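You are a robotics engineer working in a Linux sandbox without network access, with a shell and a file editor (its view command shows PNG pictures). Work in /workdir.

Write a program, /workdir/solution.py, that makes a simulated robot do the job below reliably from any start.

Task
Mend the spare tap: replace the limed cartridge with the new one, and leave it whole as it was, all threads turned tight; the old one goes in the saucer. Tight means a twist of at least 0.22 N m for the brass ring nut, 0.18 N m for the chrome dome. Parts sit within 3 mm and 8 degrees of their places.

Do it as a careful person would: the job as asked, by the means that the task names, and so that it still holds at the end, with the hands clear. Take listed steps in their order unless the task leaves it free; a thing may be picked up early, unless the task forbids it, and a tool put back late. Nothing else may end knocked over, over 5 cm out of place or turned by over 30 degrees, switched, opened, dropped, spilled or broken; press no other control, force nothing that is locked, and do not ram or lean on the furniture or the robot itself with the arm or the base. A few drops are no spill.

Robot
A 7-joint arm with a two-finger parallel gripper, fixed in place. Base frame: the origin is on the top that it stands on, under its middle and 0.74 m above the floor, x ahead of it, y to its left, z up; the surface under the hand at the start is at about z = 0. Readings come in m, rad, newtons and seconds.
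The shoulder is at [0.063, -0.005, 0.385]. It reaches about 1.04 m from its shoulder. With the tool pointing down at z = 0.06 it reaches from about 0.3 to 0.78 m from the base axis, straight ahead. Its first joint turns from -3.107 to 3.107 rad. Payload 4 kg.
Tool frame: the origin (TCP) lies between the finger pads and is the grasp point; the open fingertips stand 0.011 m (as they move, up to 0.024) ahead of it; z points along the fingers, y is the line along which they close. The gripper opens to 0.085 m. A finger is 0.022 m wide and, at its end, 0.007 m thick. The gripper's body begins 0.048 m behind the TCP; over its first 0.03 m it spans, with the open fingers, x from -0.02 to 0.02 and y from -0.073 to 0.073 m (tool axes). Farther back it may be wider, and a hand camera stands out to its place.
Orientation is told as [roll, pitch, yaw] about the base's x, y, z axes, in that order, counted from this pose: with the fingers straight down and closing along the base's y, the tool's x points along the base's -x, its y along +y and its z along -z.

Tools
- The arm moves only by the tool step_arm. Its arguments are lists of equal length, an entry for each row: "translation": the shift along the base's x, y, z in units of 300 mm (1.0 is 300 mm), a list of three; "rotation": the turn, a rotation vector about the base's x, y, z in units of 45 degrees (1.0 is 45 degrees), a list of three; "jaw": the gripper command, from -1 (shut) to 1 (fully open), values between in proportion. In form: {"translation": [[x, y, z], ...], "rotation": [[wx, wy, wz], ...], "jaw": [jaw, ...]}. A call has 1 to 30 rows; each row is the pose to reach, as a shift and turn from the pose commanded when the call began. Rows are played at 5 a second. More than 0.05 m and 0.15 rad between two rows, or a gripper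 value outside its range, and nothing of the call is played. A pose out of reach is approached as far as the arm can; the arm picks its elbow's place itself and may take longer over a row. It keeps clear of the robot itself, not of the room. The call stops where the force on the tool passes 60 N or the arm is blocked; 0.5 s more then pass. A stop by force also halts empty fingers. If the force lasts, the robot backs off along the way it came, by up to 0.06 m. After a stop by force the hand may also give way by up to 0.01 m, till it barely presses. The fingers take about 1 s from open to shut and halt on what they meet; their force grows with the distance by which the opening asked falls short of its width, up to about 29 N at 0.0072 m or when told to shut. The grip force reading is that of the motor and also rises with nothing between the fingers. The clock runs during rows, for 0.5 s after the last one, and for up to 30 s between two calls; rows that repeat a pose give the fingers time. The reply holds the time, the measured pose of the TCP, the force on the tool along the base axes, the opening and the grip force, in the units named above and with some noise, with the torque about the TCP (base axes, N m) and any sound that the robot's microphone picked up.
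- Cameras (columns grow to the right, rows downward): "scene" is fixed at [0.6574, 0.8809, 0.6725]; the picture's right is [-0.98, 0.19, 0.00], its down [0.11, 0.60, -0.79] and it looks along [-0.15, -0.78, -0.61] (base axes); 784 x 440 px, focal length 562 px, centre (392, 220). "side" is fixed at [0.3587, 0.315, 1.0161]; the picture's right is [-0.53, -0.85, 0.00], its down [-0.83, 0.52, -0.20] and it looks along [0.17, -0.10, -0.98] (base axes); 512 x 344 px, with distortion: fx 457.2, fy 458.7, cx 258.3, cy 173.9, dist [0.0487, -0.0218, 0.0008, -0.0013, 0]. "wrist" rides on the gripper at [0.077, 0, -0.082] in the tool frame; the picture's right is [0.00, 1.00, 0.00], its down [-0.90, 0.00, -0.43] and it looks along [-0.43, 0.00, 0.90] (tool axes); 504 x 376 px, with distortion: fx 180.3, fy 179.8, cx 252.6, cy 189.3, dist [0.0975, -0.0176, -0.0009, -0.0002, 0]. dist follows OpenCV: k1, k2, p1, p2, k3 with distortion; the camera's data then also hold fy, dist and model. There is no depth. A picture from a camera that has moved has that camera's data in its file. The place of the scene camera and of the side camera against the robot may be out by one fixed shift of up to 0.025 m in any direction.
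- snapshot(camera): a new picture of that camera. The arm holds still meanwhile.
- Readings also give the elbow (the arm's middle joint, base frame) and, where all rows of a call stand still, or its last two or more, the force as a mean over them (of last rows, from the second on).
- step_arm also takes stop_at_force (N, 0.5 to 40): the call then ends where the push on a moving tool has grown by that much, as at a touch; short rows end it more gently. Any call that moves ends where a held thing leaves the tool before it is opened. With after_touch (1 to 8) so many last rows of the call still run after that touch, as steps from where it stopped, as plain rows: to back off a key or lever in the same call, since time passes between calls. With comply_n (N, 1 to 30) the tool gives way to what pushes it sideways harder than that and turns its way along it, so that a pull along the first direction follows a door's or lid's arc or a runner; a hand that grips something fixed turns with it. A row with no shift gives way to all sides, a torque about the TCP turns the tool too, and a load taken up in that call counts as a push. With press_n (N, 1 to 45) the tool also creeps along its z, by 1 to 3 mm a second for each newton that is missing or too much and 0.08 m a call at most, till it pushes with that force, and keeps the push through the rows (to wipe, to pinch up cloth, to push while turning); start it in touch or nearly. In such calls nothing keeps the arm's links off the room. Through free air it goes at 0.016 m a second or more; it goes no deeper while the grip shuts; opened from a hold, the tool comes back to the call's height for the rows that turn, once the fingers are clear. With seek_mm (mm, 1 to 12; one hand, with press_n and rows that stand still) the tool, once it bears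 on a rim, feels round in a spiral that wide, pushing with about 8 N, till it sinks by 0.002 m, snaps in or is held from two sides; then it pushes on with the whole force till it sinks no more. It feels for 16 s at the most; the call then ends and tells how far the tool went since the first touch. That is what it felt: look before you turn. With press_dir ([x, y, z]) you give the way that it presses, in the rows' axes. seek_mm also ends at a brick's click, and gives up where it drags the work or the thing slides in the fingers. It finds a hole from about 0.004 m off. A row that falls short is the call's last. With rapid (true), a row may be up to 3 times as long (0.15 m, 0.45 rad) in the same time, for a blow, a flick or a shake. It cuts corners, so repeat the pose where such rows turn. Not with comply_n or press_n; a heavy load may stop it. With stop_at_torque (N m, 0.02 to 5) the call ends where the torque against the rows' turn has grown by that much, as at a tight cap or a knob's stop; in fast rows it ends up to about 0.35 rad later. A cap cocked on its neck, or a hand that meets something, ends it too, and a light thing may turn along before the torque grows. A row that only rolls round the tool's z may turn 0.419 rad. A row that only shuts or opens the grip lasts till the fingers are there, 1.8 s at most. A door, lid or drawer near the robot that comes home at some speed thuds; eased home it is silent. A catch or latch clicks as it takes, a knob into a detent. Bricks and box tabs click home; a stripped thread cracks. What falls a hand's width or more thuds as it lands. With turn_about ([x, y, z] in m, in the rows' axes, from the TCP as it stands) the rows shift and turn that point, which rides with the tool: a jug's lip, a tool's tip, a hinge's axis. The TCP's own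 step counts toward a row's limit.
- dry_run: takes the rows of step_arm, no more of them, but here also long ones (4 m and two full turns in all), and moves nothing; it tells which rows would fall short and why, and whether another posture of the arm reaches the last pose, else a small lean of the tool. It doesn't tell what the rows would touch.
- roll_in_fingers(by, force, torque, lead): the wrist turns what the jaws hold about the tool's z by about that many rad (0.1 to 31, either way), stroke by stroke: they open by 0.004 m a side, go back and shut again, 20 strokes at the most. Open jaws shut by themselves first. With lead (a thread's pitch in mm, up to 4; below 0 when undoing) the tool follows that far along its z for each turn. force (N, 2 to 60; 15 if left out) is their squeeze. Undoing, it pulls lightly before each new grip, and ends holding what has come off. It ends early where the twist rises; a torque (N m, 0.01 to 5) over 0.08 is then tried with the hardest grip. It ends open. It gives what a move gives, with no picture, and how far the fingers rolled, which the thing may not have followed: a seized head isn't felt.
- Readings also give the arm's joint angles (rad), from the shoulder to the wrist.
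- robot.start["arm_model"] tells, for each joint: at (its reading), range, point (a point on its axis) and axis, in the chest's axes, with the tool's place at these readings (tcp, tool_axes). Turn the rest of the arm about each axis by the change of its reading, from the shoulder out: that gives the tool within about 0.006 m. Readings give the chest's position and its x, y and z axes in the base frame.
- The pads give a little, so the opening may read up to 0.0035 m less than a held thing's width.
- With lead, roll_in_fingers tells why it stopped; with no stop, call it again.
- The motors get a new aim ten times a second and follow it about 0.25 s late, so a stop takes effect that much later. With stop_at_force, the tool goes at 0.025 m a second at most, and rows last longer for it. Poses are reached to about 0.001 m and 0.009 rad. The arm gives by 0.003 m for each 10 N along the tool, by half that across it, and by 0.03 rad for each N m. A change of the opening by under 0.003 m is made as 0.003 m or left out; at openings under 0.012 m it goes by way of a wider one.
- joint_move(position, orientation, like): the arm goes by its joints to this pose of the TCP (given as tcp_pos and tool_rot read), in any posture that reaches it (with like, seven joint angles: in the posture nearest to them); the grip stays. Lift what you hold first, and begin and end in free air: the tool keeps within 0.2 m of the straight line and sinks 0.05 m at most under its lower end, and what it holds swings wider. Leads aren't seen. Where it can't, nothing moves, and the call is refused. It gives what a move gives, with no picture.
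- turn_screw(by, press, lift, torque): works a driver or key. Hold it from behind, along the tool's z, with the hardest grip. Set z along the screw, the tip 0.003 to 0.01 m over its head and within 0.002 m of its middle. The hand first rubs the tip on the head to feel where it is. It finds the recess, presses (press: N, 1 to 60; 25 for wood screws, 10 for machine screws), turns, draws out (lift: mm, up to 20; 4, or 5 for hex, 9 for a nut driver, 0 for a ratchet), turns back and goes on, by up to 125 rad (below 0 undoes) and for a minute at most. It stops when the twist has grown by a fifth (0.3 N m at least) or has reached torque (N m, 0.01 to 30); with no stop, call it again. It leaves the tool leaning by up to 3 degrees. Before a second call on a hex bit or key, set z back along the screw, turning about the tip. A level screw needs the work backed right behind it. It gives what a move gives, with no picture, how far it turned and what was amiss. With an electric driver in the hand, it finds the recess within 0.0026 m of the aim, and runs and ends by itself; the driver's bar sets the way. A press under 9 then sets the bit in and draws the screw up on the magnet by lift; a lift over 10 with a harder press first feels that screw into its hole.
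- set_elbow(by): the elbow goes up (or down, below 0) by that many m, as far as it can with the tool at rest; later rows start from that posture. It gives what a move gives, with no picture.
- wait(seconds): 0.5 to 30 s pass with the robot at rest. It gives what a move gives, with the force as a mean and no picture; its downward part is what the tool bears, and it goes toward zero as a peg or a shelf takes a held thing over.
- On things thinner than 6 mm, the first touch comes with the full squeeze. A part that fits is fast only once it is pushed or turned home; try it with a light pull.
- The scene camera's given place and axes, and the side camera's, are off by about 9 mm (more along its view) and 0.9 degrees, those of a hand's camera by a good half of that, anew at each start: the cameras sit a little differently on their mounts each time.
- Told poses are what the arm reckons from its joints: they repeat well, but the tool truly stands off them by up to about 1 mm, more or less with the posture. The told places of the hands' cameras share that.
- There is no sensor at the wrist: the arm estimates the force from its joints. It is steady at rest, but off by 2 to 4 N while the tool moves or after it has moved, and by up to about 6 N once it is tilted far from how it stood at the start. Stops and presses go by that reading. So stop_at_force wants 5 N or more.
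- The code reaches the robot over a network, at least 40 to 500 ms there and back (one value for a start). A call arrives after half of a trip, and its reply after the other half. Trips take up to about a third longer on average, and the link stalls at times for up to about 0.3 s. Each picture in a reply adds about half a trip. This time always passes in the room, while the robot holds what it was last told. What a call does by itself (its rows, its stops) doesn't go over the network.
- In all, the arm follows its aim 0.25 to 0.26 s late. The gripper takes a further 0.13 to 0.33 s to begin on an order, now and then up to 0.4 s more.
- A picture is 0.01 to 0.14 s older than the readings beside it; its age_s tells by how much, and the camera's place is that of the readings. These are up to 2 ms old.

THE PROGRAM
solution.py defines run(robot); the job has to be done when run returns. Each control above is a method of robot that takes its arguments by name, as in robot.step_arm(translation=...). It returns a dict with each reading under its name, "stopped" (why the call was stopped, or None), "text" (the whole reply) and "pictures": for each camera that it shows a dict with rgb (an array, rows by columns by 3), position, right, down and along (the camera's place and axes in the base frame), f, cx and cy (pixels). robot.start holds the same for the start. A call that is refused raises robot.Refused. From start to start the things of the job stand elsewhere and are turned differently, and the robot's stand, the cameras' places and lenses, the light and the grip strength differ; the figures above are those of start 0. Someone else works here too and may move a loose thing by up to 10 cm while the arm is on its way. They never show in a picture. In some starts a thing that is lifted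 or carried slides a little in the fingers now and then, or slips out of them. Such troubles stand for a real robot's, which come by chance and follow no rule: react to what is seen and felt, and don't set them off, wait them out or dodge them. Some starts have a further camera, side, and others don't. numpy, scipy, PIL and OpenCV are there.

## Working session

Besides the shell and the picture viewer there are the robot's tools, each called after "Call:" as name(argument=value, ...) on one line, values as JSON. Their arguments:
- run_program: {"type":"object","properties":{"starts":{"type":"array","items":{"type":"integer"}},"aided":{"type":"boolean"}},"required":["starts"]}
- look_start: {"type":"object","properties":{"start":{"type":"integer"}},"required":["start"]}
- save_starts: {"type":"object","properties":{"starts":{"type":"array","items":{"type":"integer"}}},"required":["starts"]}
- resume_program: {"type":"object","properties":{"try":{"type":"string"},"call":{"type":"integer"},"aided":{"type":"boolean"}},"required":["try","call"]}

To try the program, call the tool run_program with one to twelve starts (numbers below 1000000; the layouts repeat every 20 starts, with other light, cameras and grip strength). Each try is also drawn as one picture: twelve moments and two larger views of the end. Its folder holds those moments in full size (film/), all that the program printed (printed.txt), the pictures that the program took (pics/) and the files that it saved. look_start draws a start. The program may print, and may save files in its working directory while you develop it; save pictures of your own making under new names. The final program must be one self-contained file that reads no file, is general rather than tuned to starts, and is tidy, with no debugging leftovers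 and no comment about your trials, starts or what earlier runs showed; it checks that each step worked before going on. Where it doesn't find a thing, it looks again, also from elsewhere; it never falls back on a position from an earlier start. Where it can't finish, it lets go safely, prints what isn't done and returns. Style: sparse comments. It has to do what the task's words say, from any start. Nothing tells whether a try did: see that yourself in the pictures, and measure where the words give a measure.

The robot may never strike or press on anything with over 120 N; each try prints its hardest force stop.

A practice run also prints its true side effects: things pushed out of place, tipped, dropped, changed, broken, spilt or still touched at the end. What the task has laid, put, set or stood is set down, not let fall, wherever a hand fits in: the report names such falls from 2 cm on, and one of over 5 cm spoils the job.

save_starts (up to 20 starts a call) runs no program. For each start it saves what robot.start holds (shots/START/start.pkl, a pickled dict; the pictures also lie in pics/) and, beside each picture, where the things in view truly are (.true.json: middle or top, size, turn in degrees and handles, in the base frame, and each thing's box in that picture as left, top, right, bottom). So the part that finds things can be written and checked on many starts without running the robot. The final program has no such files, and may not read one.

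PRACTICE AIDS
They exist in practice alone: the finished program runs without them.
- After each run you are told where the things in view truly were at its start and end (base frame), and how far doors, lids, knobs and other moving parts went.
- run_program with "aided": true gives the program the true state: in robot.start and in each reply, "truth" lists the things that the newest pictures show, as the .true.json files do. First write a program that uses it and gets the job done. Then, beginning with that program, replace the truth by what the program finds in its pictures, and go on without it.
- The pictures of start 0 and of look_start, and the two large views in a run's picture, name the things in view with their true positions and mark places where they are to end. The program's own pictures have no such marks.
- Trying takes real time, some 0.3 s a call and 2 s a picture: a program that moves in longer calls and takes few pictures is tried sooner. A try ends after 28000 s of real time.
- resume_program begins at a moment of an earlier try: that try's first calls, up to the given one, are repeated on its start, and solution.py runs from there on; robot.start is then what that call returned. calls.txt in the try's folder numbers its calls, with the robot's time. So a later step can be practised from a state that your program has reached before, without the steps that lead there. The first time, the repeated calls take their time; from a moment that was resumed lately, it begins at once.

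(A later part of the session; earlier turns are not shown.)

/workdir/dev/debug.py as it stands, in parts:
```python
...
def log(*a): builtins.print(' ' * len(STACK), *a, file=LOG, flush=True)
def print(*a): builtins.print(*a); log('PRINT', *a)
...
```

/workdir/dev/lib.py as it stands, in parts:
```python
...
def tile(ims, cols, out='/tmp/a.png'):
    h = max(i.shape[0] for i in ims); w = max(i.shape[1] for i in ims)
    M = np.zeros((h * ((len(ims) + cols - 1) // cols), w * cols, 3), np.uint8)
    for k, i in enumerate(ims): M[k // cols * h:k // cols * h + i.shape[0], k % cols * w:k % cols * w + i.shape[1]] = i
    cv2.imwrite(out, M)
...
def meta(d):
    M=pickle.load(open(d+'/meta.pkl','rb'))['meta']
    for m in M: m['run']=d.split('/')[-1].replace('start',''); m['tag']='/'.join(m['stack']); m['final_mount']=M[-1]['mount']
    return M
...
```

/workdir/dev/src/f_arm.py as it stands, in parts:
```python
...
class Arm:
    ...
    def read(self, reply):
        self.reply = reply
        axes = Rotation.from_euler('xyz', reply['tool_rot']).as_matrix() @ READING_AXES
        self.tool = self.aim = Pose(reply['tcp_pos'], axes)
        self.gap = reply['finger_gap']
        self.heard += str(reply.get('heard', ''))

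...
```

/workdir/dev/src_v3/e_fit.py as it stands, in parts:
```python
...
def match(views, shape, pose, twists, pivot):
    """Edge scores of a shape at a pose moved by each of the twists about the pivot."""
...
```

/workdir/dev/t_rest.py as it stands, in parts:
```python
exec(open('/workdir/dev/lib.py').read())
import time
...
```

Call:
run_program(starts=[45,21,3,59,12,18,36,7], aided=true)

```text
start 45: the program ran to its end; ended at 680 s after 306 calls; force stops 0; side effects: tp lever was dropped, not set down; picture: runs/029_start45/film.png
truly, at the start (base frame, m): spare tap body middle [0.05, 0.497, 0.067], turned -113.0 degrees; new cartridge middle [0.131, 0.251, 0.033], turned -73.0 degrees; chrome dome middle [0.032, 0.454, 0.137], turned -113.0 degrees; chrome lever middle [0.046, 0.488, 0.173], turned -113.0 degrees; scrap top [0.139, 0.793, 0.005], turned -55.0 degrees
truly, at the end (base frame, m): spare tap body middle [0.05, 0.497, 0.067], turned -113.0 degrees; new cartridge middle [0.131, 0.251, 0.033], turned -73.0 degrees; chrome dome middle [0.032, 0.454, 0.137], turned -113.0 degrees; chrome lever middle [0.342, 0.566, 0.016], turned 150.0 degrees; limed cartridge middle [0.031, 0.453, 0.139], turned -113.0 degrees; scrap top [0.14, 0.795, 0.005], turned -54.0 degrees; saucer middle [0.14, 0.795, 0.011], turned -54.0 degrees; spare tap leaflet middle [0.331, 0.274, 0.133], turned -94.0 degrees
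lever [-0.069, 0.632, 0.016] 0 -> True 0 74 s
lever [0.181, 0.413, 0.016] 0 -> True 0 75 s
fetch: the move was stopped (blocked)
lever [0.242, 0.81, 0.016] 0 -> True 0 164 s
lever [0.093, 0.779, 0.024] 8 -> True 0 114 s
t 680.2 calls 295 pics 61

start 21: the program ran to its end; ended at 2400 s after 884 calls; force stops 0; side effects: tp lever on the floor; tp lever was dropped, not set down; picture: runs/029_start21/film.png
truly, at the start (base frame, m): spare tap body middle [0.468, -0.118, 0.067], turned 149.0 degrees; new cartridge middle [0.21, -0.195, 0.033], turned 170.0 degrees; chrome dome middle [0.428, -0.094, 0.137], turned 149.0 degrees; chrome lever middle [0.459, -0.113, 0.173], turned 149.0 degrees; scrap top [0.738, -0.199, 0.005], turned 170.0 degrees; spare tap leaflet middle [0.262, -0.4, 0.133], turned -175.0 degrees
truly, at the end (base frame, m): spare tap body middle [0.46, -0.114, 0.067], turned 150.0 degrees; new cartridge middle [0.509, 0.044, 0.033], turned -46.0 degrees; brass ring nut middle [0.42, -0.091, 0.134], turned 150.0 degrees; chrome dome middle [0.42, -0.091, 0.137], turned 150.0 degrees; chrome lever middle [0.711, 0.686, -0.724], turned -117.0 degrees; limed cartridge middle [0.419, -0.09, 0.139], turned 150.0 degrees; scrap top [0.74, -0.199, 0.005], turned 170.0 degrees
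lever [0.608, -0.221, 0.016] 0 -> True 0 169 s
lever [0.491, -0.265, 0.016] 0 -> True 0 121 s
fetch: the fingers met something over the lever
fetch: the fingers met something over the lever
fetch: the lever still holds to the tap
fetch: the lever still holds to the tap
fetch: the lever still holds to the tap
lever [0.711, 0.686, -0.724] 0 -> False 0 1791 s
t 2400.3 calls 884 pics 216

start 3: the program ran to its end; ended at 2647 s after 987 calls; force stops 0; side effects: tp lever was dropped, not set down; picture: runs/029_start3/film.png
truly, at the start (base frame, m): spare tap body middle [0.554, 0.108, 0.067], turned -104.0 degrees; new cartridge middle [0.358, -0.034, 0.033], turned -140.0 degrees; chrome dome middle [0.543, 0.063, 0.137], turned -104.0 degrees; chrome lever middle [0.551, 0.098, 0.173], turned -104.0 degrees; scrap top [0.737, 0.27, 0.005], turned -133.0 degrees; spare tap leaflet middle [0.561, -0.225, 0.133], turned -136.0 degrees
truly, at the end (base frame, m): spare tap body middle [0.554, 0.108, 0.067], turned -104.0 degrees; new cartridge middle [0.36, 0.011, 0.033], turned -131.0 degrees; brass ring nut middle [0.543, 0.063, 0.134], turned -104.0 degrees; chrome dome middle [0.543, 0.063, 0.137], turned -104.0 degrees; chrome lever middle [0.389, 0.16, 0.016], turned -71.0 degrees; limed cartridge middle [0.542, 0.062, 0.139], turned -104.0 degrees; scrap top [0.737, 0.27, 0.005], turned -133.0 degrees
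survey: the move was stopped (left the tool)
lever [0.796, 0.26, 0.022] 0 -> True 0 172 s
lever [0.731, 0.146, 0.016] 0 -> True 0 72 s
fetch: the move was stopped (out of reach)
lever [0.466, 0.236, 0.012] 176 -> True 90 601 s
toss: the fingers did not close on the lever
toss: the move was stopped (out of reach)
toss: the lever does not come to stand
toss: the lever does not come to stand
toss: the move was stopped (out of reach)
t 2647.2 calls 987 pics 180

start 59: the program ran to its end; ended at 660 s after 285 calls; force stops 0; side effects: none; picture: runs/029_start59/film.png
truly, at the start (base frame, m): spare tap body middle [0.388, 0.257, 0.067], turned 21.0 degrees; new cartridge middle [0.645, 0.297, 0.033], turned 7.0 degrees; chrome dome middle [0.431, 0.274, 0.137], turned 21.0 degrees; chrome lever middle [0.397, 0.261, 0.173], turned 21.0 degrees; scrap top [0.105, 0.341, 0.005], turned 27.0 degrees; spare tap leaflet middle [0.47, 0.53, 0.133], turned 0.0 degrees; saucer middle [0.105, 0.341, 0.011], turned 27.0 degrees
truly, at the end (base frame, m): spare tap body middle [0.388, 0.257, 0.067], turned 21.0 degrees; new cartridge middle [0.645, 0.297, 0.033], turned 7.0 degrees; brass ring nut middle [0.431, 0.274, 0.134], turned 21.0 degrees; chrome dome middle [0.431, 0.274, 0.137], turned 21.0 degrees; chrome lever middle [0.55, 0.277, 0.012], turned 121.0 degrees; limed cartridge middle [0.432, 0.275, 0.139], turned 21.0 degrees; scrap top [0.105, 0.341, 0.005], turned 27.0 degrees; spare tap leaflet middle [0.47, 0.53, 0.133], turned 0.0 degrees
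toss: the move was stopped (out of reach)
lever [0.602, 0.224, 0.016] 0 -> True 0 79 s
fetch: the fingers met something over the lever
fetch: the fingers met something over the lever
fetch: the fingers met something over the lever
fetch: the fingers met something over the lever
fetch: the fingers met something over the lever
lever [0.55, 0.277, 0.012] 176 -> False 176 336 s
t 660.1 calls 285 pics 59

start 12: the program ran to its end; ended at 398 s after 160 calls; force stops 0; side effects: none; picture: runs/029_start12/film.png
truly, at the start (base frame, m): spare tap body middle [0.622, 0.269, 0.067], turned 158.0 degrees; new cartridge middle [0.455, 0.068, 0.033], turned -134.0 degrees; chrome dome middle [0.579, 0.287, 0.137], turned 158.0 degrees; chrome lever middle [0.612, 0.273, 0.173], turned 158.0 degrees; scrap top [0.776, 0.401, 0.005], turned -140.0 degrees; spare tap leaflet middle [0.752, -0.035, 0.133], turned -133.0 degrees
truly, at the end (base frame, m): spare tap body middle [0.622, 0.269, 0.067], turned 158.0 degrees; new cartridge middle [0.455, 0.068, 0.033], turned -134.0 degrees; brass ring nut middle [0.579, 0.287, 0.134], turned 158.0 degrees; chrome dome middle [0.579, 0.287, 0.137], turned 158.0 degrees; chrome lever middle [0.726, 0.339, 0.016], turned 166.0 degrees; limed cartridge middle [0.577, 0.287, 0.139], turned 158.0 degrees; scrap top [0.786, 0.408, 0.005], turned -140.0 degrees; saucer middle [0.786, 0.408, 0.011], turned -140.0 degrees; spare tap leaflet middle [0.752, -0.035, 0.133], turned -133.0 degrees
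off: the move was stopped (left the tool)
off: the fingers did not close on the lever
off: the fingers met something over the lever
off: the fingers met something over the lever
off: the fingers met something over the lever
t 397.7 calls 160 pics 36

start 18: the program ran to its end; ended at 1758 s after 674 calls; force stops 0; side effects: tp lever was dropped, not set down; picture: runs/029_start18/film.png
truly, at the start (base frame, m): spare tap body middle [0.479, 0.161, 0.067], turned -143.0 degrees; new cartridge middle [0.376, -0.02, 0.033], turned -127.0 degrees; chrome dome middle [0.441, 0.134, 0.137], turned -143.0 degrees; chrome lever middle [0.471, 0.155, 0.173], turned -143.0 degrees; scrap top [0.722, 0.337, 0.005], turned -161.0 degrees
truly, at the end (base frame, m): spare tap body middle [0.479, 0.155, 0.067], turned -146.0 degrees; new cartridge middle [0.36, 0.272, 0.033], turned -101.0 degrees; brass ring nut middle [0.44, 0.129, 0.134], turned -146.0 degrees; chrome dome middle [0.44, 0.129, 0.137], turned -146.0 degrees; chrome lever middle [0.487, 0.309, 0.016], turned 176.0 degrees; limed cartridge middle [0.439, 0.128, 0.139], turned -146.0 degrees; scrap top [0.722, 0.343, 0.005], turned -158.0 degrees; saucer middle [0.722, 0.343, 0.011], turned -158.0 degrees
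fetch: the fingers met something over the lever
fetch: the fingers did not find the lever
lever [0.72, 0.324, 0.021] 25 -> True 0 518 s
lever [0.501, 0.264, 0.016] 0 -> True 0 109 s
toss: the move was stopped (left the tool)
toss: the lever does not come to stand
toss: the fingers did not close on the lever
toss: the fingers did not close on the lever
toss: the fingers did not close on the lever
t 1758.3 calls 674 pics 125

start 36: the program ran to its end; ended at 1962 s after 803 calls; force stops 0; side effects: none; picture: runs/029_start36/film.png
truly, at the start (base frame, m): spare tap body middle [0.552, 0.129, 0.067], turned -91.0 degrees; new cartridge middle [0.409, -0.007, 0.033], turned -119.0 degrees; chrome dome middle [0.552, 0.082, 0.137], turned -91.0 degrees; chrome lever middle [0.552, 0.119, 0.173], turned -91.0 degrees; scrap top [0.743, 0.342, 0.005], turned -134.0 degrees; spare tap leaflet middle [0.672, -0.111, 0.133], turned -134.0 degrees
truly, at the end (base frame, m): spare tap body middle [0.552, 0.129, 0.067], turned -91.0 degrees; new cartridge middle [0.409, -0.007, 0.033], turned -119.0 degrees; chrome dome middle [0.552, 0.082, 0.137], turned -91.0 degrees; chrome lever middle [0.548, 0.389, 0.012], turned -162.0 degrees; limed cartridge middle [0.551, 0.081, 0.139], turned -91.0 degrees; scrap top [0.743, 0.342, 0.005], turned -134.0 degrees; saucer middle [0.743, 0.342, 0.011], turned -134.0 degrees
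fetch: the lever does not come to stand
fetch: the lever does not come to stand
fetch: the move was stopped (left the tool)
lever [0.339, 0.274, 0.012] 176 -> True 0 1335 s
toss: the move was stopped (left the tool)
lever [0.638, 0.371, 0.012] 176 -> True 176 238 s
toss: the fingers met something over the lever
toss: the fingers met something over the lever
toss: the fingers met something over the lever
toss: the fingers met something over the lever
toss: the fingers met something over the lever
t 1962.4 calls 803 pics 139

start 7: the program ran to its end; ended at 2522 s after 941 calls; force stops 0; side effects: none; picture: runs/029_start7/film.png
truly, at the start (base frame, m): spare tap body middle [0.494, 0.279, 0.067], turned -122.0 degrees; new cartridge middle [0.389, 0.064, 0.033], turned -137.0 degrees; chrome dome middle [0.47, 0.239, 0.137], turned -122.0 degrees; chrome lever middle [0.489, 0.27, 0.173], turned -122.0 degrees; scrap top [0.774, 0.367, 0.005], turned -159.0 degrees
truly, at the end (base frame, m): spare tap body middle [0.494, 0.279, 0.067], turned -122.0 degrees; new cartridge middle [0.389, 0.064, 0.033], turned -137.0 degrees; brass ring nut middle [0.47, 0.239, 0.134], turned -122.0 degrees; chrome dome middle [0.47, 0.239, 0.137], turned -122.0 degrees; chrome lever middle [0.279, 0.296, 0.016], turned -45.0 degrees; limed cartridge middle [0.469, 0.238, 0.139], turned -122.0 degrees; scrap top [0.774, 0.367, 0.005], turned -159.0 degrees
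fetch: the move was stopped (out of reach)
fetch: the lever does not come to stand
fetch: the lever does not come to stand
fetch: the lever does not come to stand
fetch: the lever does not come to stand
lever [0.294, 0.289, 0.012] 176 -> False 90 2343 s
t 2522.1 calls 941 pics 152
```

```bash
cd /workdir; cat > dev/brief.py <<'E'
import sys,re
run,start=sys.argv[1:3]; lo=int(sys.argv[3]) if len(sys.argv)>3 else 0; hi=int(sys.argv[4]) if len(sys.argv)>4 else 10**9
n=0; pend={}
for l in open(f'/workdir/runs/{run}_start{start}/log.txt'):
    s=l.strip()
    m=re.match(r'\. (\d+) ',s)
    if m: n=int(m.group(1))
    if not lo<=n<=hi: continue
    if s.startswith('TRUTH'):
        name=re.sub(r'TRUTH +(held )?','',s).split(' (')[0]; pend[name]=s[6:]; continue
    keep=re.match(r'PRINT|> (rearrange|tip_over|close_on|pick_off_tap|release|examine|park |let_go)|< (examine|inspect|tip_over|parking|set_down)',s) or 'stopped in' in s or 'out of reach' in s or 'leant' in s
    if s.startswith('< fit_resting') and '-f' in sys.argv: keep=True
    if keep:
        for v in pend.values(): print('      T',v)
        pend={}
        if s.startswith('. '): s=re.sub(r' F \[.*?gap','gap',s)
        print(n,re.sub(r' +',' ',re.sub(r' cpu.*','',s))[:210])
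E
python3 dev/brief.py 029 59 150 | head -60; echo ======; python3 dev/brief.py 029 12 50 | head -50
```

```text
154 < inspect True
154 > close_on ( lever [0.5651 0.221 0.024 ] -3.1836 0.0000 0.0670)
      T  chrome lever ([0.55, 0.277, 0.012], 121.0, 176)
179 > examine ( [0.539 0.3139 0. ])
190 < examine lever
190 > rearrange ( lever)
190 > close_on ( lever [0.5306 0.308 0.026 ] -0.6415 0.0000 0.0640)
193 . 193 step_arm {'stop_at_force': 6.0} t 403.2 [0.5305, 0.3074, 0.0651]gap 0.0645 q7 -0.941 el 0.05 stopped in row 6: the force on the tool changed by as much as was asked; the commanded pose now lies on the row
194 . 194 step_arm {'stop_at_force': 6.0} t 404.2 [0.5308, 0.3079, 0.0651]gap 0.0645 q7 -0.942 el 0.05 stopped in row 1: the force on the tool changed by as much as was asked; the commanded pose now lies on the row
194 PRINT fetch: the fingers met something over the lever
194 > let_go ()
200 > examine ( [0.5487 0.277 0. ])
210 < examine lever
210 > rearrange ( lever)
210 > close_on ( lever [0.5445 0.2975 0.0284] -0.6379 -0.4500 0.0640)
214 . 214 step_arm {'stop_at_force': 6.0} t 463.5 [0.5448, 0.2981, 0.0593]gap 0.0645 q7 -0.665 el -0.05 stopped in row 6: the force on the tool changed by as much as was asked; the commanded pose now lies on the ro
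215 . 215 step_arm {'stop_at_force': 6.0} t 464.6 [0.5446, 0.2981, 0.0588]gap 0.0645 q7 -0.665 el -0.05 stopped in row 1: the force on the tool changed by as much as was asked; the commanded pose now lies on the ro
215 PRINT fetch: the fingers met something over the lever
215 > let_go ()
221 > examine ( [0.5485 0.2771 0. ])
231 < examine lever
231 > rearrange ( lever)
231 > close_on ( lever [0.5303 0.3081 0.026 ] -0.6355 0.0000 0.0640)
235 . 235 step_arm {'stop_at_force': 6.0} t 525.9 [0.5304, 0.3082, 0.0655]gap 0.0645 q7 -0.939 el 0.05 stopped in row 6: the force on the tool changed by as much as was asked; the commanded pose now lies on the row
236 . 236 step_arm {'stop_at_force': 6.0} t 527.0 [0.5304, 0.3081, 0.0654]gap 0.0648 q7 -0.941 el 0.05 stopped in row 1: the force on the tool changed by as much as was asked; the commanded pose now lies on the row
236 PRINT fetch: the fingers met something over the lever
236 > let_go ()
242 > examine ( [0.5486 0.2772 0. ])
252 < examine lever
252 > rearrange ( lever)
252 > close_on ( lever [0.5301 0.3082 0.026 ] -0.6379 0.0000 0.0640)
257 . 257 step_arm {'stop_at_force': 6.0} t 589.0 [0.5297, 0.3088, 0.0652]gap 0.0645 q7 -0.911 el 0.06 stopped in row 6: the force on the tool changed by as much as was asked; the commanded pose now lies on the row
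258 . 258 step_arm {'stop_at_force': 6.0} t 590.0 [0.5298, 0.3088, 0.0652]gap 0.0645 q7 -0.911 el 0.06 stopped in row 1: the force on the tool changed by as much as was asked; the commanded pose now lies on the row
258 PRINT fetch: the fingers met something over the lever
258 > let_go ()
264 > examine ( [0.5483 0.2773 0. ])
274 < examine lever
274 > rearrange ( lever)
274 > close_on ( lever [0.5302 0.3082 0.026 ] -0.6379 0.0000 0.0640)
278 . 278 step_arm {'stop_at_force': 6.0} t 649.0 [0.5303, 0.308, 0.0651]gap 0.0645 q7 -0.946 el 0.05 stopped in row 6: the force on the tool changed by as much as was asked; the commanded pose now lies on the row'
279 . 279 step_arm {'stop_at_force': 6.0} t 650.1 [0.5304, 0.3081, 0.065]gap 0.0645 q7 -0.948 el 0.05 stopped in row 1: the force on the tool changed by as much as was asked; the commanded pose now lies on the row'
279 PRINT fetch: the fingers met something over the lever
279 > let_go ()
======
50 < inspect True
55 > close_on ( lever [0.5786 0.2873 0.181 ] -0.3849 0.0000 0.0670)
      T held chrome lever ([0.668, 0.284, 0.081], 140.0, 78)
63 . 63 step_arm {'stop_at_force': 9} t 128.0 [0.5789, 0.287, 0.2203]gap 0.024 q7 -0.649 el 0.06 stopped in row 16: the held thing left the tool; the commanded pose is now the measured one
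63 PRINT off: the move was stopped (left the tool)
      T  brass ring nut ([0.579, 0.287, 0.134], 158.0, 0)
      T held chrome lever ([0.744, 0.345, 0.033], 121.0, 64)
      T  limed cartridge ([0.577, 0.287, 0.139], 158.0, 0)
      T  scrap ([0.786, 0.407, 0.005], -140.0, None)
      T  saucer ([0.786, 0.407, 0.011], -140.0, 0)
63 > let_go ()
      T  chrome lever ([0.726, 0.339, 0.016], 166.0, 0)
71 > close_on ( lever [0.578 0.2875 0.181 ] -0.3837 0.0000 0.0670)
77 PRINT off: the fingers did not close on the lever
77 > let_go ()
92 > examine ( [0.6984 0.3512 0. ])
103 < examine lever
103 < inspect False
103 > rearrange ( lever)
103 > close_on ( lever [0.686 0.3509 0.0282] -0.4471 0.3000 0.0640)
107 . 107 step_arm {'stop_at_force': 6.0} t 238.9 [0.6863, 0.3511, 0.0682]gap 0.064 q7 -0.977 el 0.11 stopped in row 6: the force on the tool changed by as much as was asked; the commanded pose now lies on the row'
108 . 108 step_arm {'stop_at_force': 6.0} t 240.2 [0.6865, 0.3511, 0.0682]gap 0.0645 q7 -0.977 el 0.11 stopped in row 1: the force on the tool changed by as much as was asked; the commanded pose now lies on the row
108 PRINT off: the fingers met something over the lever
108 > let_go ()
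114 < inspect False
114 > examine ( [0.7252 0.34 0. ])
124 < examine lever
124 < inspect False
124 > rearrange ( lever)
124 > close_on ( lever [0.6866 0.3514 0.0282] -0.6465 0.3000 0.0640)
128 . 128 step_arm {'stop_at_force': 6.0} t 309.7 [0.6866, 0.3516, 0.0671]gap 0.064 q7 -1.248 el 0.10 stopped in row 6: the force on the tool changed by as much as was asked; the commanded pose now lies on the row'
129 . 129 step_arm {'stop_at_force': 6.0} t 311.2 [0.6871, 0.3521, 0.0654]gap 0.064 q7 -1.25 el 0.10 stopped in row 1: the force on the tool changed by as much as was asked; the commanded pose now lies on the row's
130 . 130 step_arm {'stop_at_force': 6.0} t 312.5 [0.6866, 0.3524, 0.0621]gap 0.0645 q7 -1.251 el 0.10 stopped in row 1: the force on the tool changed by as much as was asked; the commanded pose now lies on the row
131 . 131 step_arm {'stop_at_force': 6.0} t 313.9 [0.6873, 0.3521, 0.0608]gap 0.0645 q7 -1.251 el 0.10 stopped in row 1: the force on the tool changed by as much as was asked; the commanded pose now lies on the row
131 PRINT off: the fingers met something over the lever
131 > let_go ()
137 < inspect False
137 > examine ( [0.7253 0.3397 0. ])
147 < examine lever
147 < inspect False
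147 > rearrange ( lever)
147 > close_on ( lever [0.6863 0.3504 0.0282] -0.4453 0.3000 0.0640)
153 . 153 step_arm {'stop_at_force': 6.0} t 385.6 [0.6858, 0.3516, 0.068]gap 0.0648 q7 -1.04 el 0.09 stopped in row 6: the force on the tool changed by as much as was asked; the commanded pose now lies on the row's
154 . 154 step_arm {'stop_at_force': 6.0} t 386.8 [0.6861, 0.3516, 0.068]gap 0.0648 q7 -1.04 el 0.09 stopped in row 1: the force on the tool changed by as much as was asked; the commanded pose now lies on the row's
154 PRINT off: the fingers met something over the lever
154 > let_go ()
```

```bash
cd /workdir; cat > dev/pics.py <<'E'
exec(open('/workdir/dev/lib.py').read())
d='/workdir/runs/%s_start%s'%tuple(sys.argv[1:3]); M=meta(d)
ims=[]
for k in sys.argv[3:]:
    m=M[int(k)-1]; im=cv2.imdecode(m['png'],1)[:,:,::-1].copy(); cv2.putText(im,k+' '+m['tag'][-30:],(3,14),0,.45,(0,255,255)); ims.append(im)
tile(ims,3)
E
grep -n "pic \|< examine\|< fit_resting" runs/029_start59/log.txt | sed -n 24,50p | cut -c1-150;  grep -n "pic \|< examine\|< fit_resting" runs/029_start12/log.txt | sed -n 18,40p | cut -c1-150
```

```text
189:      pic 24
199:     pic 25
217:    pic 26
239:  pic 27
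246:   pic 28
248:   pic 29
251:   pic 30
256:    pic 31
260:    pic 32
264:    pic 33
265:    < fit_resting (0.7572 P(0.5646 0.2210 0.0000 y-155.0 t0)) cpu 23.1
266:    < fit_resting (0.4245 P(0.5807 0.2309 0.0170 y-154.0 t90)) cpu 6.0
267:   < examine lever cpu 29.2
273:   pic 34
284:    pic 35
308:  pic 36
315:   pic 37
317:   pic 38
320:   pic 39
325:    pic 40
329:    pic 41
332:    pic 42
333:    < fit_resting (1.4465 P(0.5301 0.3087 0.0244 y-59.7 t176)) cpu 22.6
334:    < fit_resting (0.4961 P(0.5167 0.3074 0.0000 y5.3 t0)) cpu 6.2
335:   < examine lever cpu 28.9
342:  pic 43
354:    pic 44
95:     pic 18
117:  pic 19
131:     pic 20
143:  pic 21
157:    pic 22
159:    pic 23
162:    pic 24
166:     pic 25
170:     pic 26
174:     pic 27
175:     < fit_resting (1.5242 P(0.6905 0.3487 0.0000 y-14.2 t0)) cpu 21.1
176:     < fit_resting (0.4776 P(0.6688 0.3537 0.0170 y-10.5 t90)) cpu 6.0
177:    < examine lever cpu 27.2
187:  pic 28
202:     pic 29
206:     pic 30
210:     pic 31
211:     < fit_resting (1.5759 P(0.6906 0.3484 0.0000 y-14.1 t0)) cpu 22.5
212:     < fit_resting (0.5145 P(0.7812 0.3328 0.0170 y168.6 t90)) cpu 5.6
213:    < examine lever cpu 28.2
225:  pic 32
240:     pic 33
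244:     pic 34
```

```bash
cd /workdir; python3 dev/pics.py 029 59 39 40 41 42 43 44; cp /tmp/a.png /tmp/a1.png; python3 dev/pics.py 029 12 25 26 27; python3 -c "
import cv2,numpy as np
cv2.imwrite('/tmp/a.png',np.vstack([cv2.imread('/tmp/a1.png'),cv2.imread('/tmp/a.png')]))"
```

```text
(no output)
```

View /tmp/a.png

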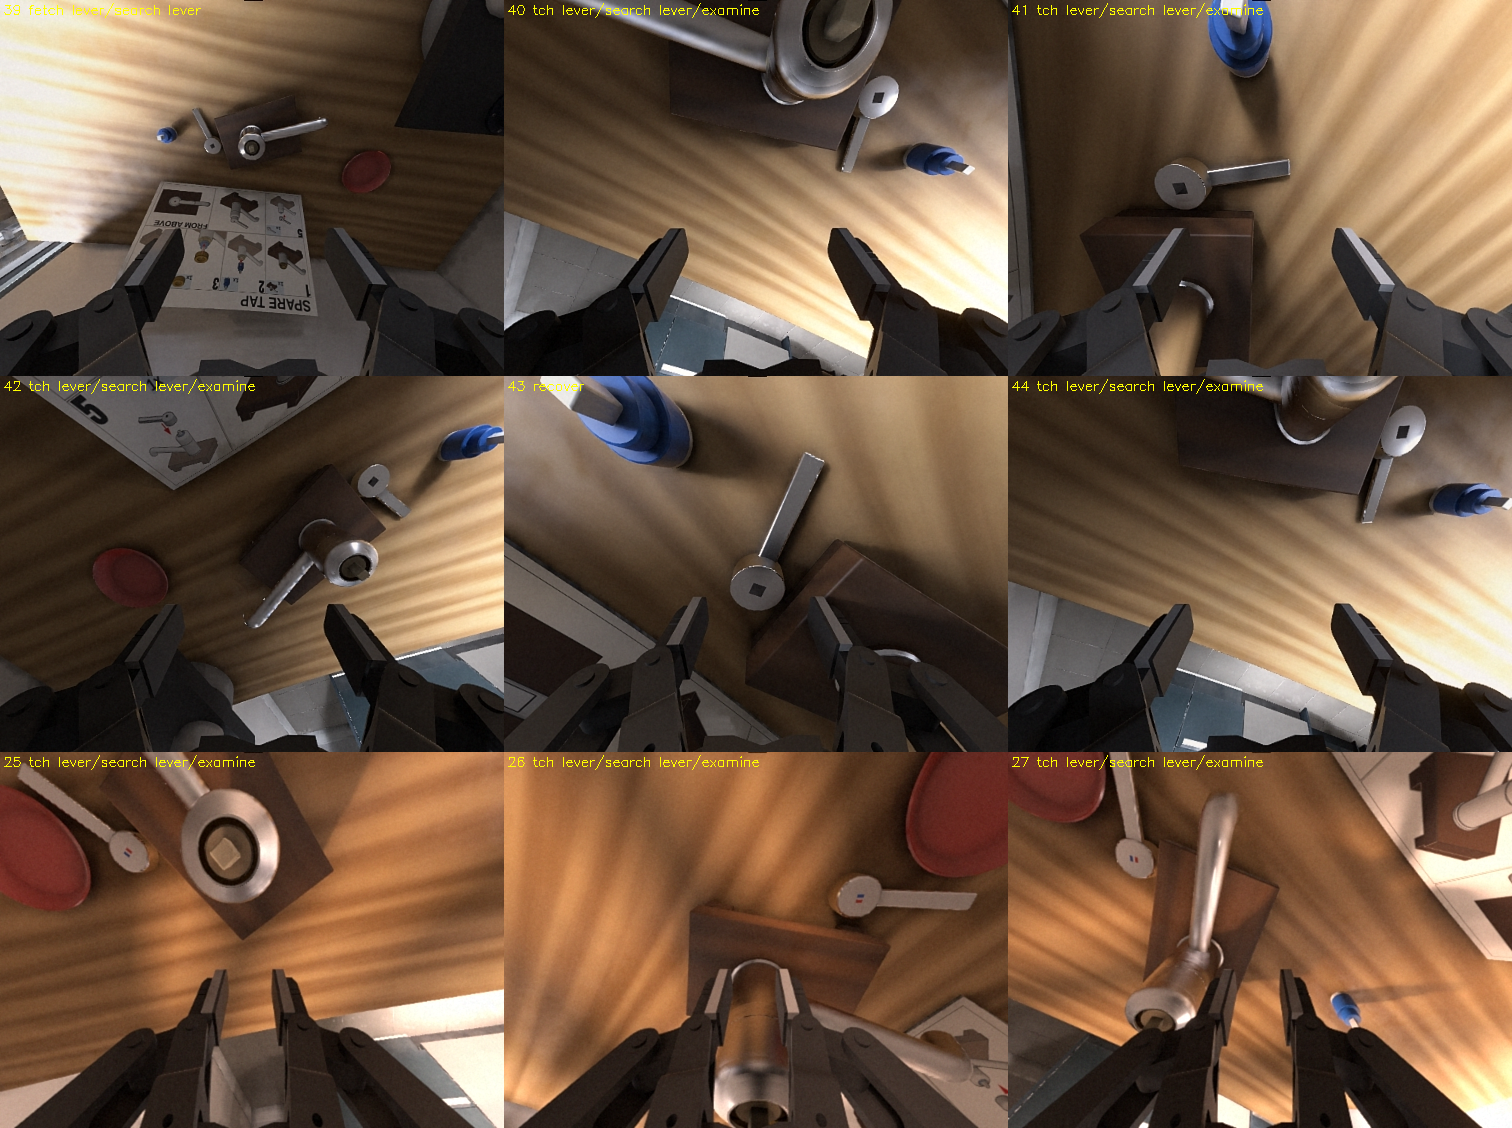

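```bash
cd /workdir; python3 dev/brief.py 029 7 130 480 | cut -c1-170 | grep -v "> examine\|> rearrange\|> park" | head -90
```

```text
130 . 130 step_arm t 282.9 [0.3811, 0.4168, 0.1586]gap 0.0416 q7 -1.737 el -0.31 out of reach, approached as far as the arm can: row 3 (row 3: joint 5 at its end (1 is at
130 PRINT fetch: the move was stopped (out of reach)
130 > let_go ()
      T held chrome lever ([0.389, 0.441, 0.323], -112.0, 151)
136 < parking ([0.3304 0.3191 0. ] 1.2734)
      T held chrome lever ([0.334, 0.357, 0.012], -94.0, 176)
140 . 140 step_arm {'stop_at_force': 6.0} t 303.6 [0.3359, 0.3369, 0.0286]gap 0.0416 q7 0.195 el 0.03 stopped in row 3: the force on the tool changed by as much as was as
141 . 141 step_arm {'stop_at_force': 6.0} t 304.8 [0.3359, 0.3368, 0.0285]gap 0.0416 q7 0.195 el 0.03 stopped in row 1: the force on the tool changed by as much as was as
141 > release ()
144 < set_down True
160 < examine lever
160 > close_on ( lever [0.339 0.3364 0.0284] 1.1034 -0.4500 0.0640)
      T held chrome lever ([0.333, 0.357, 0.219], -94.0, 176)
169 < parking ([0.3904 0.4291 0. ] 0.9191)
      T held chrome lever ([0.381, 0.44, 0.055], -38.0, 91)
172 . 172 step_arm {'stop_at_force': 6.0} t 402.6 [0.3808, 0.4166, 0.0394]gap 0.0419 q7 -0.037 el 0.01 stopped in row 3: the force on the tool changed by as much as was a
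173 . 173 step_arm {'stop_at_force': 6.0} t 403.8 [0.3809, 0.4165, 0.0393]gap 0.0419 q7 -0.035 el 0.00 stopped in row 1: the force on the tool changed by as much as was a
173 > release ()
      T  chrome lever ([0.34, 0.459, 0.016], -21.0, 90)
176 < set_down True
177 . 177 step_arm t 410.8 [0.3586, 0.3888, 0.1341]gap 0.0667 q7 0.328 el -0.11 out of reach, approached as far as the arm can: row 3 (row 3: joint 4 at its end (1 is at 
179 . 179 step_arm t 413.6 [0.3585, 0.3886, 0.1395]gap 0.0667 q7 0.738 el -0.21 out of reach, approached as far as the arm can: row 1 (row 1: joint 4 at its end (1 is at 
192 < examine lever
192 > tip_over ( lever)
      T  chrome lever ([0.333, 0.439, 0.016], -35.0, 90)
199 < tip_over True
203 < inspect False
215 < examine lever
215 > tip_over ( lever)
      T  chrome lever ([0.32, 0.421, 0.016], -49.0, 90)
222 < tip_over True
226 < inspect False
238 < examine lever
238 > tip_over ( lever)
      T  chrome lever ([0.304, 0.406, 0.016], -63.0, 90)
245 < tip_over True
249 < inspect False
261 < examine lever
261 > tip_over ( lever)
      T  chrome lever ([0.284, 0.396, 0.016], -78.0, 90)
268 < tip_over True
272 < inspect False
284 < examine lever
284 > tip_over ( lever)
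284 < tip_over False
284 > close_on ( lever [0.2913 0.3615 0.026 ] -1.3671 0.0000 0.0540)
      T held chrome lever ([0.287, 0.397, 0.225], -78.0, 90)
292 < parking ([0.2904 0.2591 0. ] -0.3495)
      T held chrome lever ([0.26, 0.279, 0.016], -20.0, 90)
295 . 295 step_arm {'stop_at_force': 6.0} t 761.7 [0.2926, 0.2631, 0.0258]gap 0.0244 q7 -0.911 el -0.00 stopped in row 3: the force on the tool changed by as much as was 
296 . 296 step_arm {'stop_at_force': 6.0} t 762.9 [0.2924, 0.2632, 0.0258]gap 0.0244 q7 -0.909 el -0.00 stopped in row 1: the force on the tool changed by as much as was 
296 > release ()
299 < set_down True
311 < examine lever
311 > tip_over ( lever)
      T  chrome lever ([0.252, 0.258, 0.016], -35.0, 90)
318 < tip_over True
322 < inspect False
335 < examine lever
335 > tip_over ( lever)
      T  chrome lever ([0.24, 0.24, 0.016], -49.0, 90)
342 < tip_over True
342 PRINT fetch: the lever does not come to stand
342 > let_go ()
350 < inspect False
363 < examine lever
363 > tip_over ( lever)
      T  chrome lever ([0.223, 0.226, 0.016], -64.0, 90)
370 < tip_over True
372 < inspect False
384 < examine lever
384 > tip_over ( lever)
384 < tip_over False
384 > close_on ( lever [0.2371 0.1925 0.026 ] -1.1374 0.0000 0.0540)
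      T held chrome lever ([0.225, 0.227, 0.224], -65.0, 90)
395 < parking ([0.2904 0.2591 0. ] -0.3495)
      T held chrome lever ([0.26, 0.279, 0.016], -20.0, 90)
400 . 400 step_arm {'stop_at_force': 6.0} t 1067.5 [0.2927, 0.2636, 0.0262]gap 0.0244 q7 -1.312 el -0.01 stopped in row 3: the force on the tool changed by as much as was
401 . 401 step_arm {'stop_at_force': 6.0} t 1068.7 [0.2925, 0.2632, 0.0262]gap 0.0244 q7 -1.309 el -0.01 stopped in row 1: the force on the tool changed by as much as was
401 > release ()
404 < set_down True
415 < examine lever
415 > tip_over ( lever)
      T  chrome lever ([0.252, 0.259, 0.016], -34.0, 90)
422 < tip_over True
426 < inspect False
439 < examine lever
439 > tip_over ( lever)
      T  chrome lever ([0.239, 0.241, 0.016], -49.0, 90)
446 < tip_over True
```

```bash
cd /workdir; f() { python3 dev/brief.py 029 $1 $2 $3 | cut -c1-150 | grep -v "> examine\|> rearrange\|> park\|as much as\|> release\|< set_down True\|> let_go\|changed by\|stopped in row .: the force" | head -$4; echo =====; }; f 36 530 900 40; f 3 330 620 50
```

```text
535 < examine lever
535 > tip_over ( lever)
535 < tip_over False
535 > close_on ( lever [0.2147 0.2663 0.0284] 0.4370 -0.4500 0.0540)
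      T held chrome lever ([0.233, 0.3, 0.016], 161.0, 0)
543 . 543 step_arm t 1377.7 [0.2147, 0.2652, 0.1818]gap 0.0 q7 -0.489 el -0.10 stopped in row 4: the held thing left the tool; the commanded pose is n
543 PRINT fetch: the move was stopped (left the tool)
572 < examine lever
572 < inspect False
572 > close_on ( lever [0.2043 0.3062 0.0284] -0.7349 -0.4500 0.0640)
      T held chrome lever ([0.232, 0.299, 0.223], 161.0, 0)
580 < parking ([0.3914 0.1422 0. ] 1.6087)
      T held chrome lever ([0.376, 0.175, 0.016], -65.0, 0)
590 < inspect True
592 < inspect True
592 > close_on ( lever [0.3908 0.1415 0.024 ] 2.0042 0.0000 0.0670)
      T held chrome lever ([0.353, 0.163, 0.016], -21.0, 0)
602 . 602 step_arm t 1515.7 [0.3902, 0.1412, 0.1976]gap 0.0092 q7 1.412 el -0.04 stopped in row 5: the held thing left the tool; the commanded pose is
602 PRINT toss: the move was stopped (left the tool)
628 < examine lever
633 < inspect True
633 > close_on ( lever [0.387 0.1501 0.024 ] 2.7556 0.0000 0.0670)
      T  chrome lever ([0.638, 0.371, 0.012], -154.0, 176)
669 < examine lever
669 > close_on ( lever [0.6056 0.3555 0.026 ] 0.6573 0.0000 0.0640)
      T held chrome lever ([0.638, 0.372, 0.221], -154.0, 176)
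676 < parking ([0.3614 0.1722 0. ] 0.9234)
      T held chrome lever ([0.388, 0.196, 0.012], -139.0, 176)
694 < examine lever
694 > close_on ( lever [0.3717 0.186 0.0284] 0.9167 -0.4500 0.0640)
      T held chrome lever ([0.388, 0.196, 0.219], -139.0, 176)
703 < parking ([0.4914 0.3522 0. ] 0.6881)
      T held chrome lever ([0.499, 0.348, 0.056], 131.0, 90)
      T  chrome lever ([0.498, 0.348, 0.056], 129.0, 90)
711 . 711 step_arm t 1775.1 [0.4521, 0.3192, 0.1824]gap 0.0665 q7 0.857 el -0.24 out of reach, approached as far as the arm can: row 4 (row 4: joint 4
713 . 713 step_arm t 1777.3 [0.4523, 0.3196, 0.1881]gap 0.0665 q7 1.253 el -0.30 out of reach, approached as far as the arm can: row 1 (row 1: joint 4
727 < examine lever
727 > tip_over ( lever)
      T  chrome lever ([0.547, 0.389, 0.012], -162.0, 176)
734 < tip_over True
=====
341 < examine lever
341 > tip_over ( lever)
344 . 344 step_arm t 872.6 [0.5223, 0.2674, 0.2345]gap 0.0 q7 3.056 el -0.22 out of reach, approached as far as the arm can: row 8 (row 8: joint 7 at 
344 PRINT fetch: the move was stopped (out of reach)
348 . 348 step_arm t 877.5 [0.5202, 0.2672, 0.2889]gap 0.0199 q7 3.058 el -0.21 out of reach, approached as far as the arm can: row 2 (row 2: joint 6,
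359 < examine lever
359 > tip_over ( lever)
      T  chrome lever ([0.445, 0.328, 0.016], -72.0, 90)
366 < tip_over True
369 < inspect False
382 < examine lever
382 > tip_over ( lever)
      T  chrome lever ([0.425, 0.321, 0.016], -87.0, 90)
389 < tip_over True
392 < inspect False
404 < examine lever
404 > tip_over ( lever)
      T  chrome lever ([0.404, 0.32, 0.016], -98.0, 90)
411 < tip_over True
414 < inspect False
426 < examine lever
426 > tip_over ( lever)
      T  chrome lever ([0.382, 0.323, 0.016], -114.0, 90)
433 < tip_over True
436 < inspect False
448 < examine lever
448 > tip_over ( lever)
      T  chrome lever ([0.362, 0.331, 0.016], -129.0, 90)
455 < tip_over True
458 < inspect False
470 < examine lever
470 > tip_over ( lever)
      T  chrome lever ([0.343, 0.347, 0.016], -135.0, 90)
477 < tip_over True
484 < inspect True
486 < inspect True
486 > close_on ( lever [0.3098 0.3104 0.024 ] 0.6455 0.0000 0.0670)
      T  chrome lever ([0.35, 0.337, 0.016], -142.0, 90)
492 PRINT toss: the fingers did not close on the lever
502 < inspect False
514 < examine lever
514 > tip_over ( lever)
      T  chrome lever ([0.338, 0.355, 0.016], -158.0, 90)
520 < tip_over True
523 < inspect False
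535 < examine lever
535 > tip_over ( lever)
535 < tip_over False
535 > close_on ( lever [0.3106 0.3441 0.0266] -2.7668 0.8000 0.0540)
      T held chrome lever ([0.339, 0.351, 0.225], -158.0, 90)
=====
```

```bash
cd /workdir; f() { python3 dev/brief.py 029 $1 $2 $3 | cut -c1-150 | grep -v "> rearrange\|> park\|as much as\|> release\|< set_down True\|> let_go\|changed by\|stopped in row .: the force" | head -$4; echo =====; }; f 18 90 260 40; f 18 380 700 44
```

```text
96 < inspect True
98 < inspect True
98 > close_on ( lever [0.4506 0.3437 0.024 ] 0.7450 0.0000 0.0670)
      T  chrome lever ([0.72, 0.324, 0.021], -135.0, 25)
      T  scrap ([0.726, 0.337, 0.005], -160.0, None)
      T  saucer ([0.726, 0.337, 0.011], -160.0, 0)
      T  brass ring nut ([0.441, 0.134, 0.134], -143.0, 0)
      T  limed cartridge ([0.44, 0.133, 0.139], -143.0, 0)
121 > examine ( [ 0.3768 -0.0062 0. ])
131 > examine ( [0.7248 0.3178 0. ])
143 < examine lever
143 > close_on ( lever [0.6924 0.2959 0.0332] 0.5944 0.3000 0.0640)
148 PRINT fetch: the fingers met something over the lever
154 > examine ( [0.7217 0.3243 0. ])
164 < examine lever
164 > close_on ( lever [0.6962 0.2969 0.0332] 0.4249 0.3000 0.0640)
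      T held chrome lever ([0.722, 0.326, 0.223], -128.0, 25)
      T  scrap ([0.723, 0.344, 0.005], -158.0, None)
      T  saucer ([0.723, 0.344, 0.011], -158.0, 0)
171 < parking ([0.4509 0.3439 0. ] 0.3254)
      T held chrome lever ([0.477, 0.37, 0.014], -136.0, 23)
      T  chrome lever ([0.473, 0.365, 0.016], -138.0, 0)
180 > examine ( [0.478 0.3677 0. ])
      T  chrome lever ([0.411, 0.419, 0.016], -126.0, 0)
191 < examine lever
195 < inspect False
195 > close_on ( lever [0.445 0.3401 0.026 ] 0.3263 0.0000 0.0640)
201 PRINT fetch: the fingers did not find the lever
209 < inspect False
209 > examine ( [0.4718 0.3639 0. ])
231 > examine ( [ 0.3768 -0.0062 0. ])
241 > examine ( [0.3568 0.3138 0. ])
254 < examine new cartridge
254 > examine ( [0.3928 0.4178 0. ])
=====
      T held chrome lever ([0.683, 0.095, 0.22], -141.0, 176)
381 < parking ([0.5409 0.4139 0. ] 0.7138)
      T held chrome lever ([0.553, 0.404, 0.054], 132.0, 91)
      T  chrome lever ([0.571, 0.372, 0.016], 110.0, 90)
388 > examine ( [0.5515 0.4046 0. ])
400 < examine lever
400 > tip_over ( lever)
      T  chrome lever ([0.55, 0.365, 0.016], 125.0, 90)
407 < tip_over True
411 < inspect False
411 > examine ( [0.5357 0.3592 0. ])
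423 < examine lever
423 > tip_over ( lever)
      T  chrome lever ([0.533, 0.353, 0.016], 139.0, 90)
430 < tip_over True
434 < inspect False
434 > examine ( [0.5194 0.3446 0. ])
446 < examine lever
446 > tip_over ( lever)
      T  spare tap body ([0.479, 0.155, 0.067], -146.0, 0)
      T  chrome dome ([0.44, 0.129, 0.137], -146.0, 0)
      T  chrome lever ([0.519, 0.336, 0.016], 153.0, 90)
453 < tip_over True
456 < inspect False
456 > examine ( [0.5082 0.3248 0. ])
468 < examine lever
468 > tip_over ( lever)
      T  chrome lever ([0.509, 0.317, 0.016], 168.0, 90)
475 < tip_over True
477 < inspect False
477 > examine ( [0.5021 0.3033 0. ])
489 < examine lever
489 > tip_over ( lever)
      T  chrome lever ([0.505, 0.296, 0.016], -177.0, 90)
496 < tip_over True
496 < inspect False
496 > examine ( [0.5017 0.2813 0. ])
507 < examine lever
507 > tip_over ( lever)
507 < tip_over False
507 > close_on ( lever [0.4662 0.2937 0.0282] 0.0674 0.3000 0.0540)
      T held chrome lever ([0.505, 0.3, 0.222], -176.0, 90)
516 < parking ([0.4509 0.3439 0. ] -0.0746)
      T held chrome lever ([0.489, 0.35, 0.016], 176.0, 90)
=====
```

```bash
cd /workdir; awk '/ \. 445 | \. 444 | \. 443 /{f=1} f{print; n++} n>22{exit}' runs/029_start18/log.txt | cut -c1-200; python3 - <<'E'
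import glob,re,numpy as np
S={}
for f in glob.glob('/workdir/runs/02[4-9]*/log.txt'):
    cur=None;last=None
    for l in open(f):
        s=l.strip()
        m=re.match(r'> inspect \( (.*)\)',s)
        if m: cur=m.group(1)
        m=re.match(r'fit \(([\d.]+)',s)
        if m and cur: last=float(m.group(1))
        if s.startswith('< inspect'):
            if 'True' in s: S.setdefault(cur,[]).append(last)
            cur=None
for k,v in S.items(): print(k,len(v),np.round(sorted(v)[:14],2),np.median(v))
E
```

```text
     . 444 step_arm  t 1183.5 [0.4554, 0.3778, 0.2355] F [1.2, 1.0, 0.8] Tz -0.04 gap 0.0 q7 0.37 el 0.08 
     . 445 step_arm  t 1185.6 [0.572, 0.2381, 0.2354] F [-0.1, 0.7, 1.9] Tz 0.09 gap 0.0 q7 0.981 el 0.07 
     . 446 step_arm  t 1187.3 [0.5741, 0.2472, 0.0933] F [3.3, 10.8, 6.5] Tz 0.06 gap 0.0 q7 1.04 el 0.07 
     pic 91
     < fit_resting (1.4543 P(0.4948 0.3641 0.0205 y-40.7 t90)) cpu 11.5
     < fit_resting (0.4961 P(0.4888 0.3832 0.0170 y-37.3 t90)) cpu 3.0
    < examine lever cpu 14.6
   > rearrange ( lever)
    > tip_over ( lever)
     TRUTH  spare tap body ([0.479, 0.155, 0.067], -146.0, 0)
     TRUTH  chrome dome ([0.44, 0.129, 0.137], -146.0, 0)
     . 448 step_arm  t 1203.9 [0.5716, 0.2389, 0.2359] F [0.4, 1.3, 0.9] Tz -0.03 gap 0.0 q7 0.979 el 0.07 
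     . 449 step_arm  t 1207.9 [0.5204, 0.3956, 0.2347] F [0.5, -0.1, 2.1] Tz -0.13 gap 0.0 q7 -1.002 el 0.12 
     . 450 step_arm  t 1209.6 [0.5211, 0.3949, 0.1052] F [0.7, 0.9, 1.9] Tz -0.06 gap 0.0 q7 -0.922 el 0.13 
     . 451 step_arm {'stop_at_force': 6.0} t 1212.6 [0.5211, 0.3955, 0.0552] F [0.0, 0.5, 2.7] Tz 0.13 gap 0.0 q7 -0.906 el 0.13 
     TRUTH  chrome lever ([0.519, 0.336, 0.016], 153.0, 90)
     . 452 step_arm {'stop_at_force': 10} t 1215.9 [0.4981, 0.368, 0.0563] F [0.9, 1.5, 2.5] Tz -0.06 gap 0.0 q7 -0.813 el 0.14 
     . 453 step_arm  t 1217.2 [0.4976, 0.3678, 0.1051] F [-0.1, 0.2, 1.5] Tz -0.05 gap 0.0 q7 -0.846 el 0.14 
    < tip_over True cpu 0.0
   > inspect ( lever)
    . 454 step_arm  t 1219.0 [0.4973, 0.3681, 0.2356] F [-0.2, 0.3, 1.3] Tz -0.01 gap 0.0 q7 -0.941 el 0.13 
    . 455 step_arm  t 1220.7 [0.4135, 0.37, 0.2361] F [-0.5, 0.5, 1.0] Tz -0.06 gap 0.0 q7 -0.628 el 0.13 
    . 456 step_arm  t 1222.6 [0.4144, 0.3693, 0.0723] F [0.6, 0.4, 1.4] Tz 0.03 gap 0.0 q7 -0.473 el 0.13 
new cartridge 19 [1.29 1.35 1.36 1.37 1.38 1.4  1.4  1.41 1.41 1.42 1.44 1.47 1.47 1.51] 1.4166
lever 61 [0.47 0.49 0.53 0.57 0.6  0.61 0.63 0.65 0.67 0.68 0.7  0.88 0.9  0.92] 1.0901
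dome 10 [1.63 1.63 1.66 1.68 1.73 1.76 1.8  1.8  1.93 1.99] 1.7431999999999999
nut 13 [1.77 1.79 1.79 1.8  1.83 1.88 1.89 1.89 1.9  1.9  1.91 2.11 2.15] 1.8888Traceback (most recent call last):
  File "<stdin>", line 14, in <module>
    return _wrapfunc(a, 'round', decimals=decimals, out=out)
    return _wrapit(obj, method, *args, **kwds)
    result = getattr(arr, method)(*args, **kwds)
TypeError: unsupported operand type(s) for *: 'NoneType' and 'float'
```

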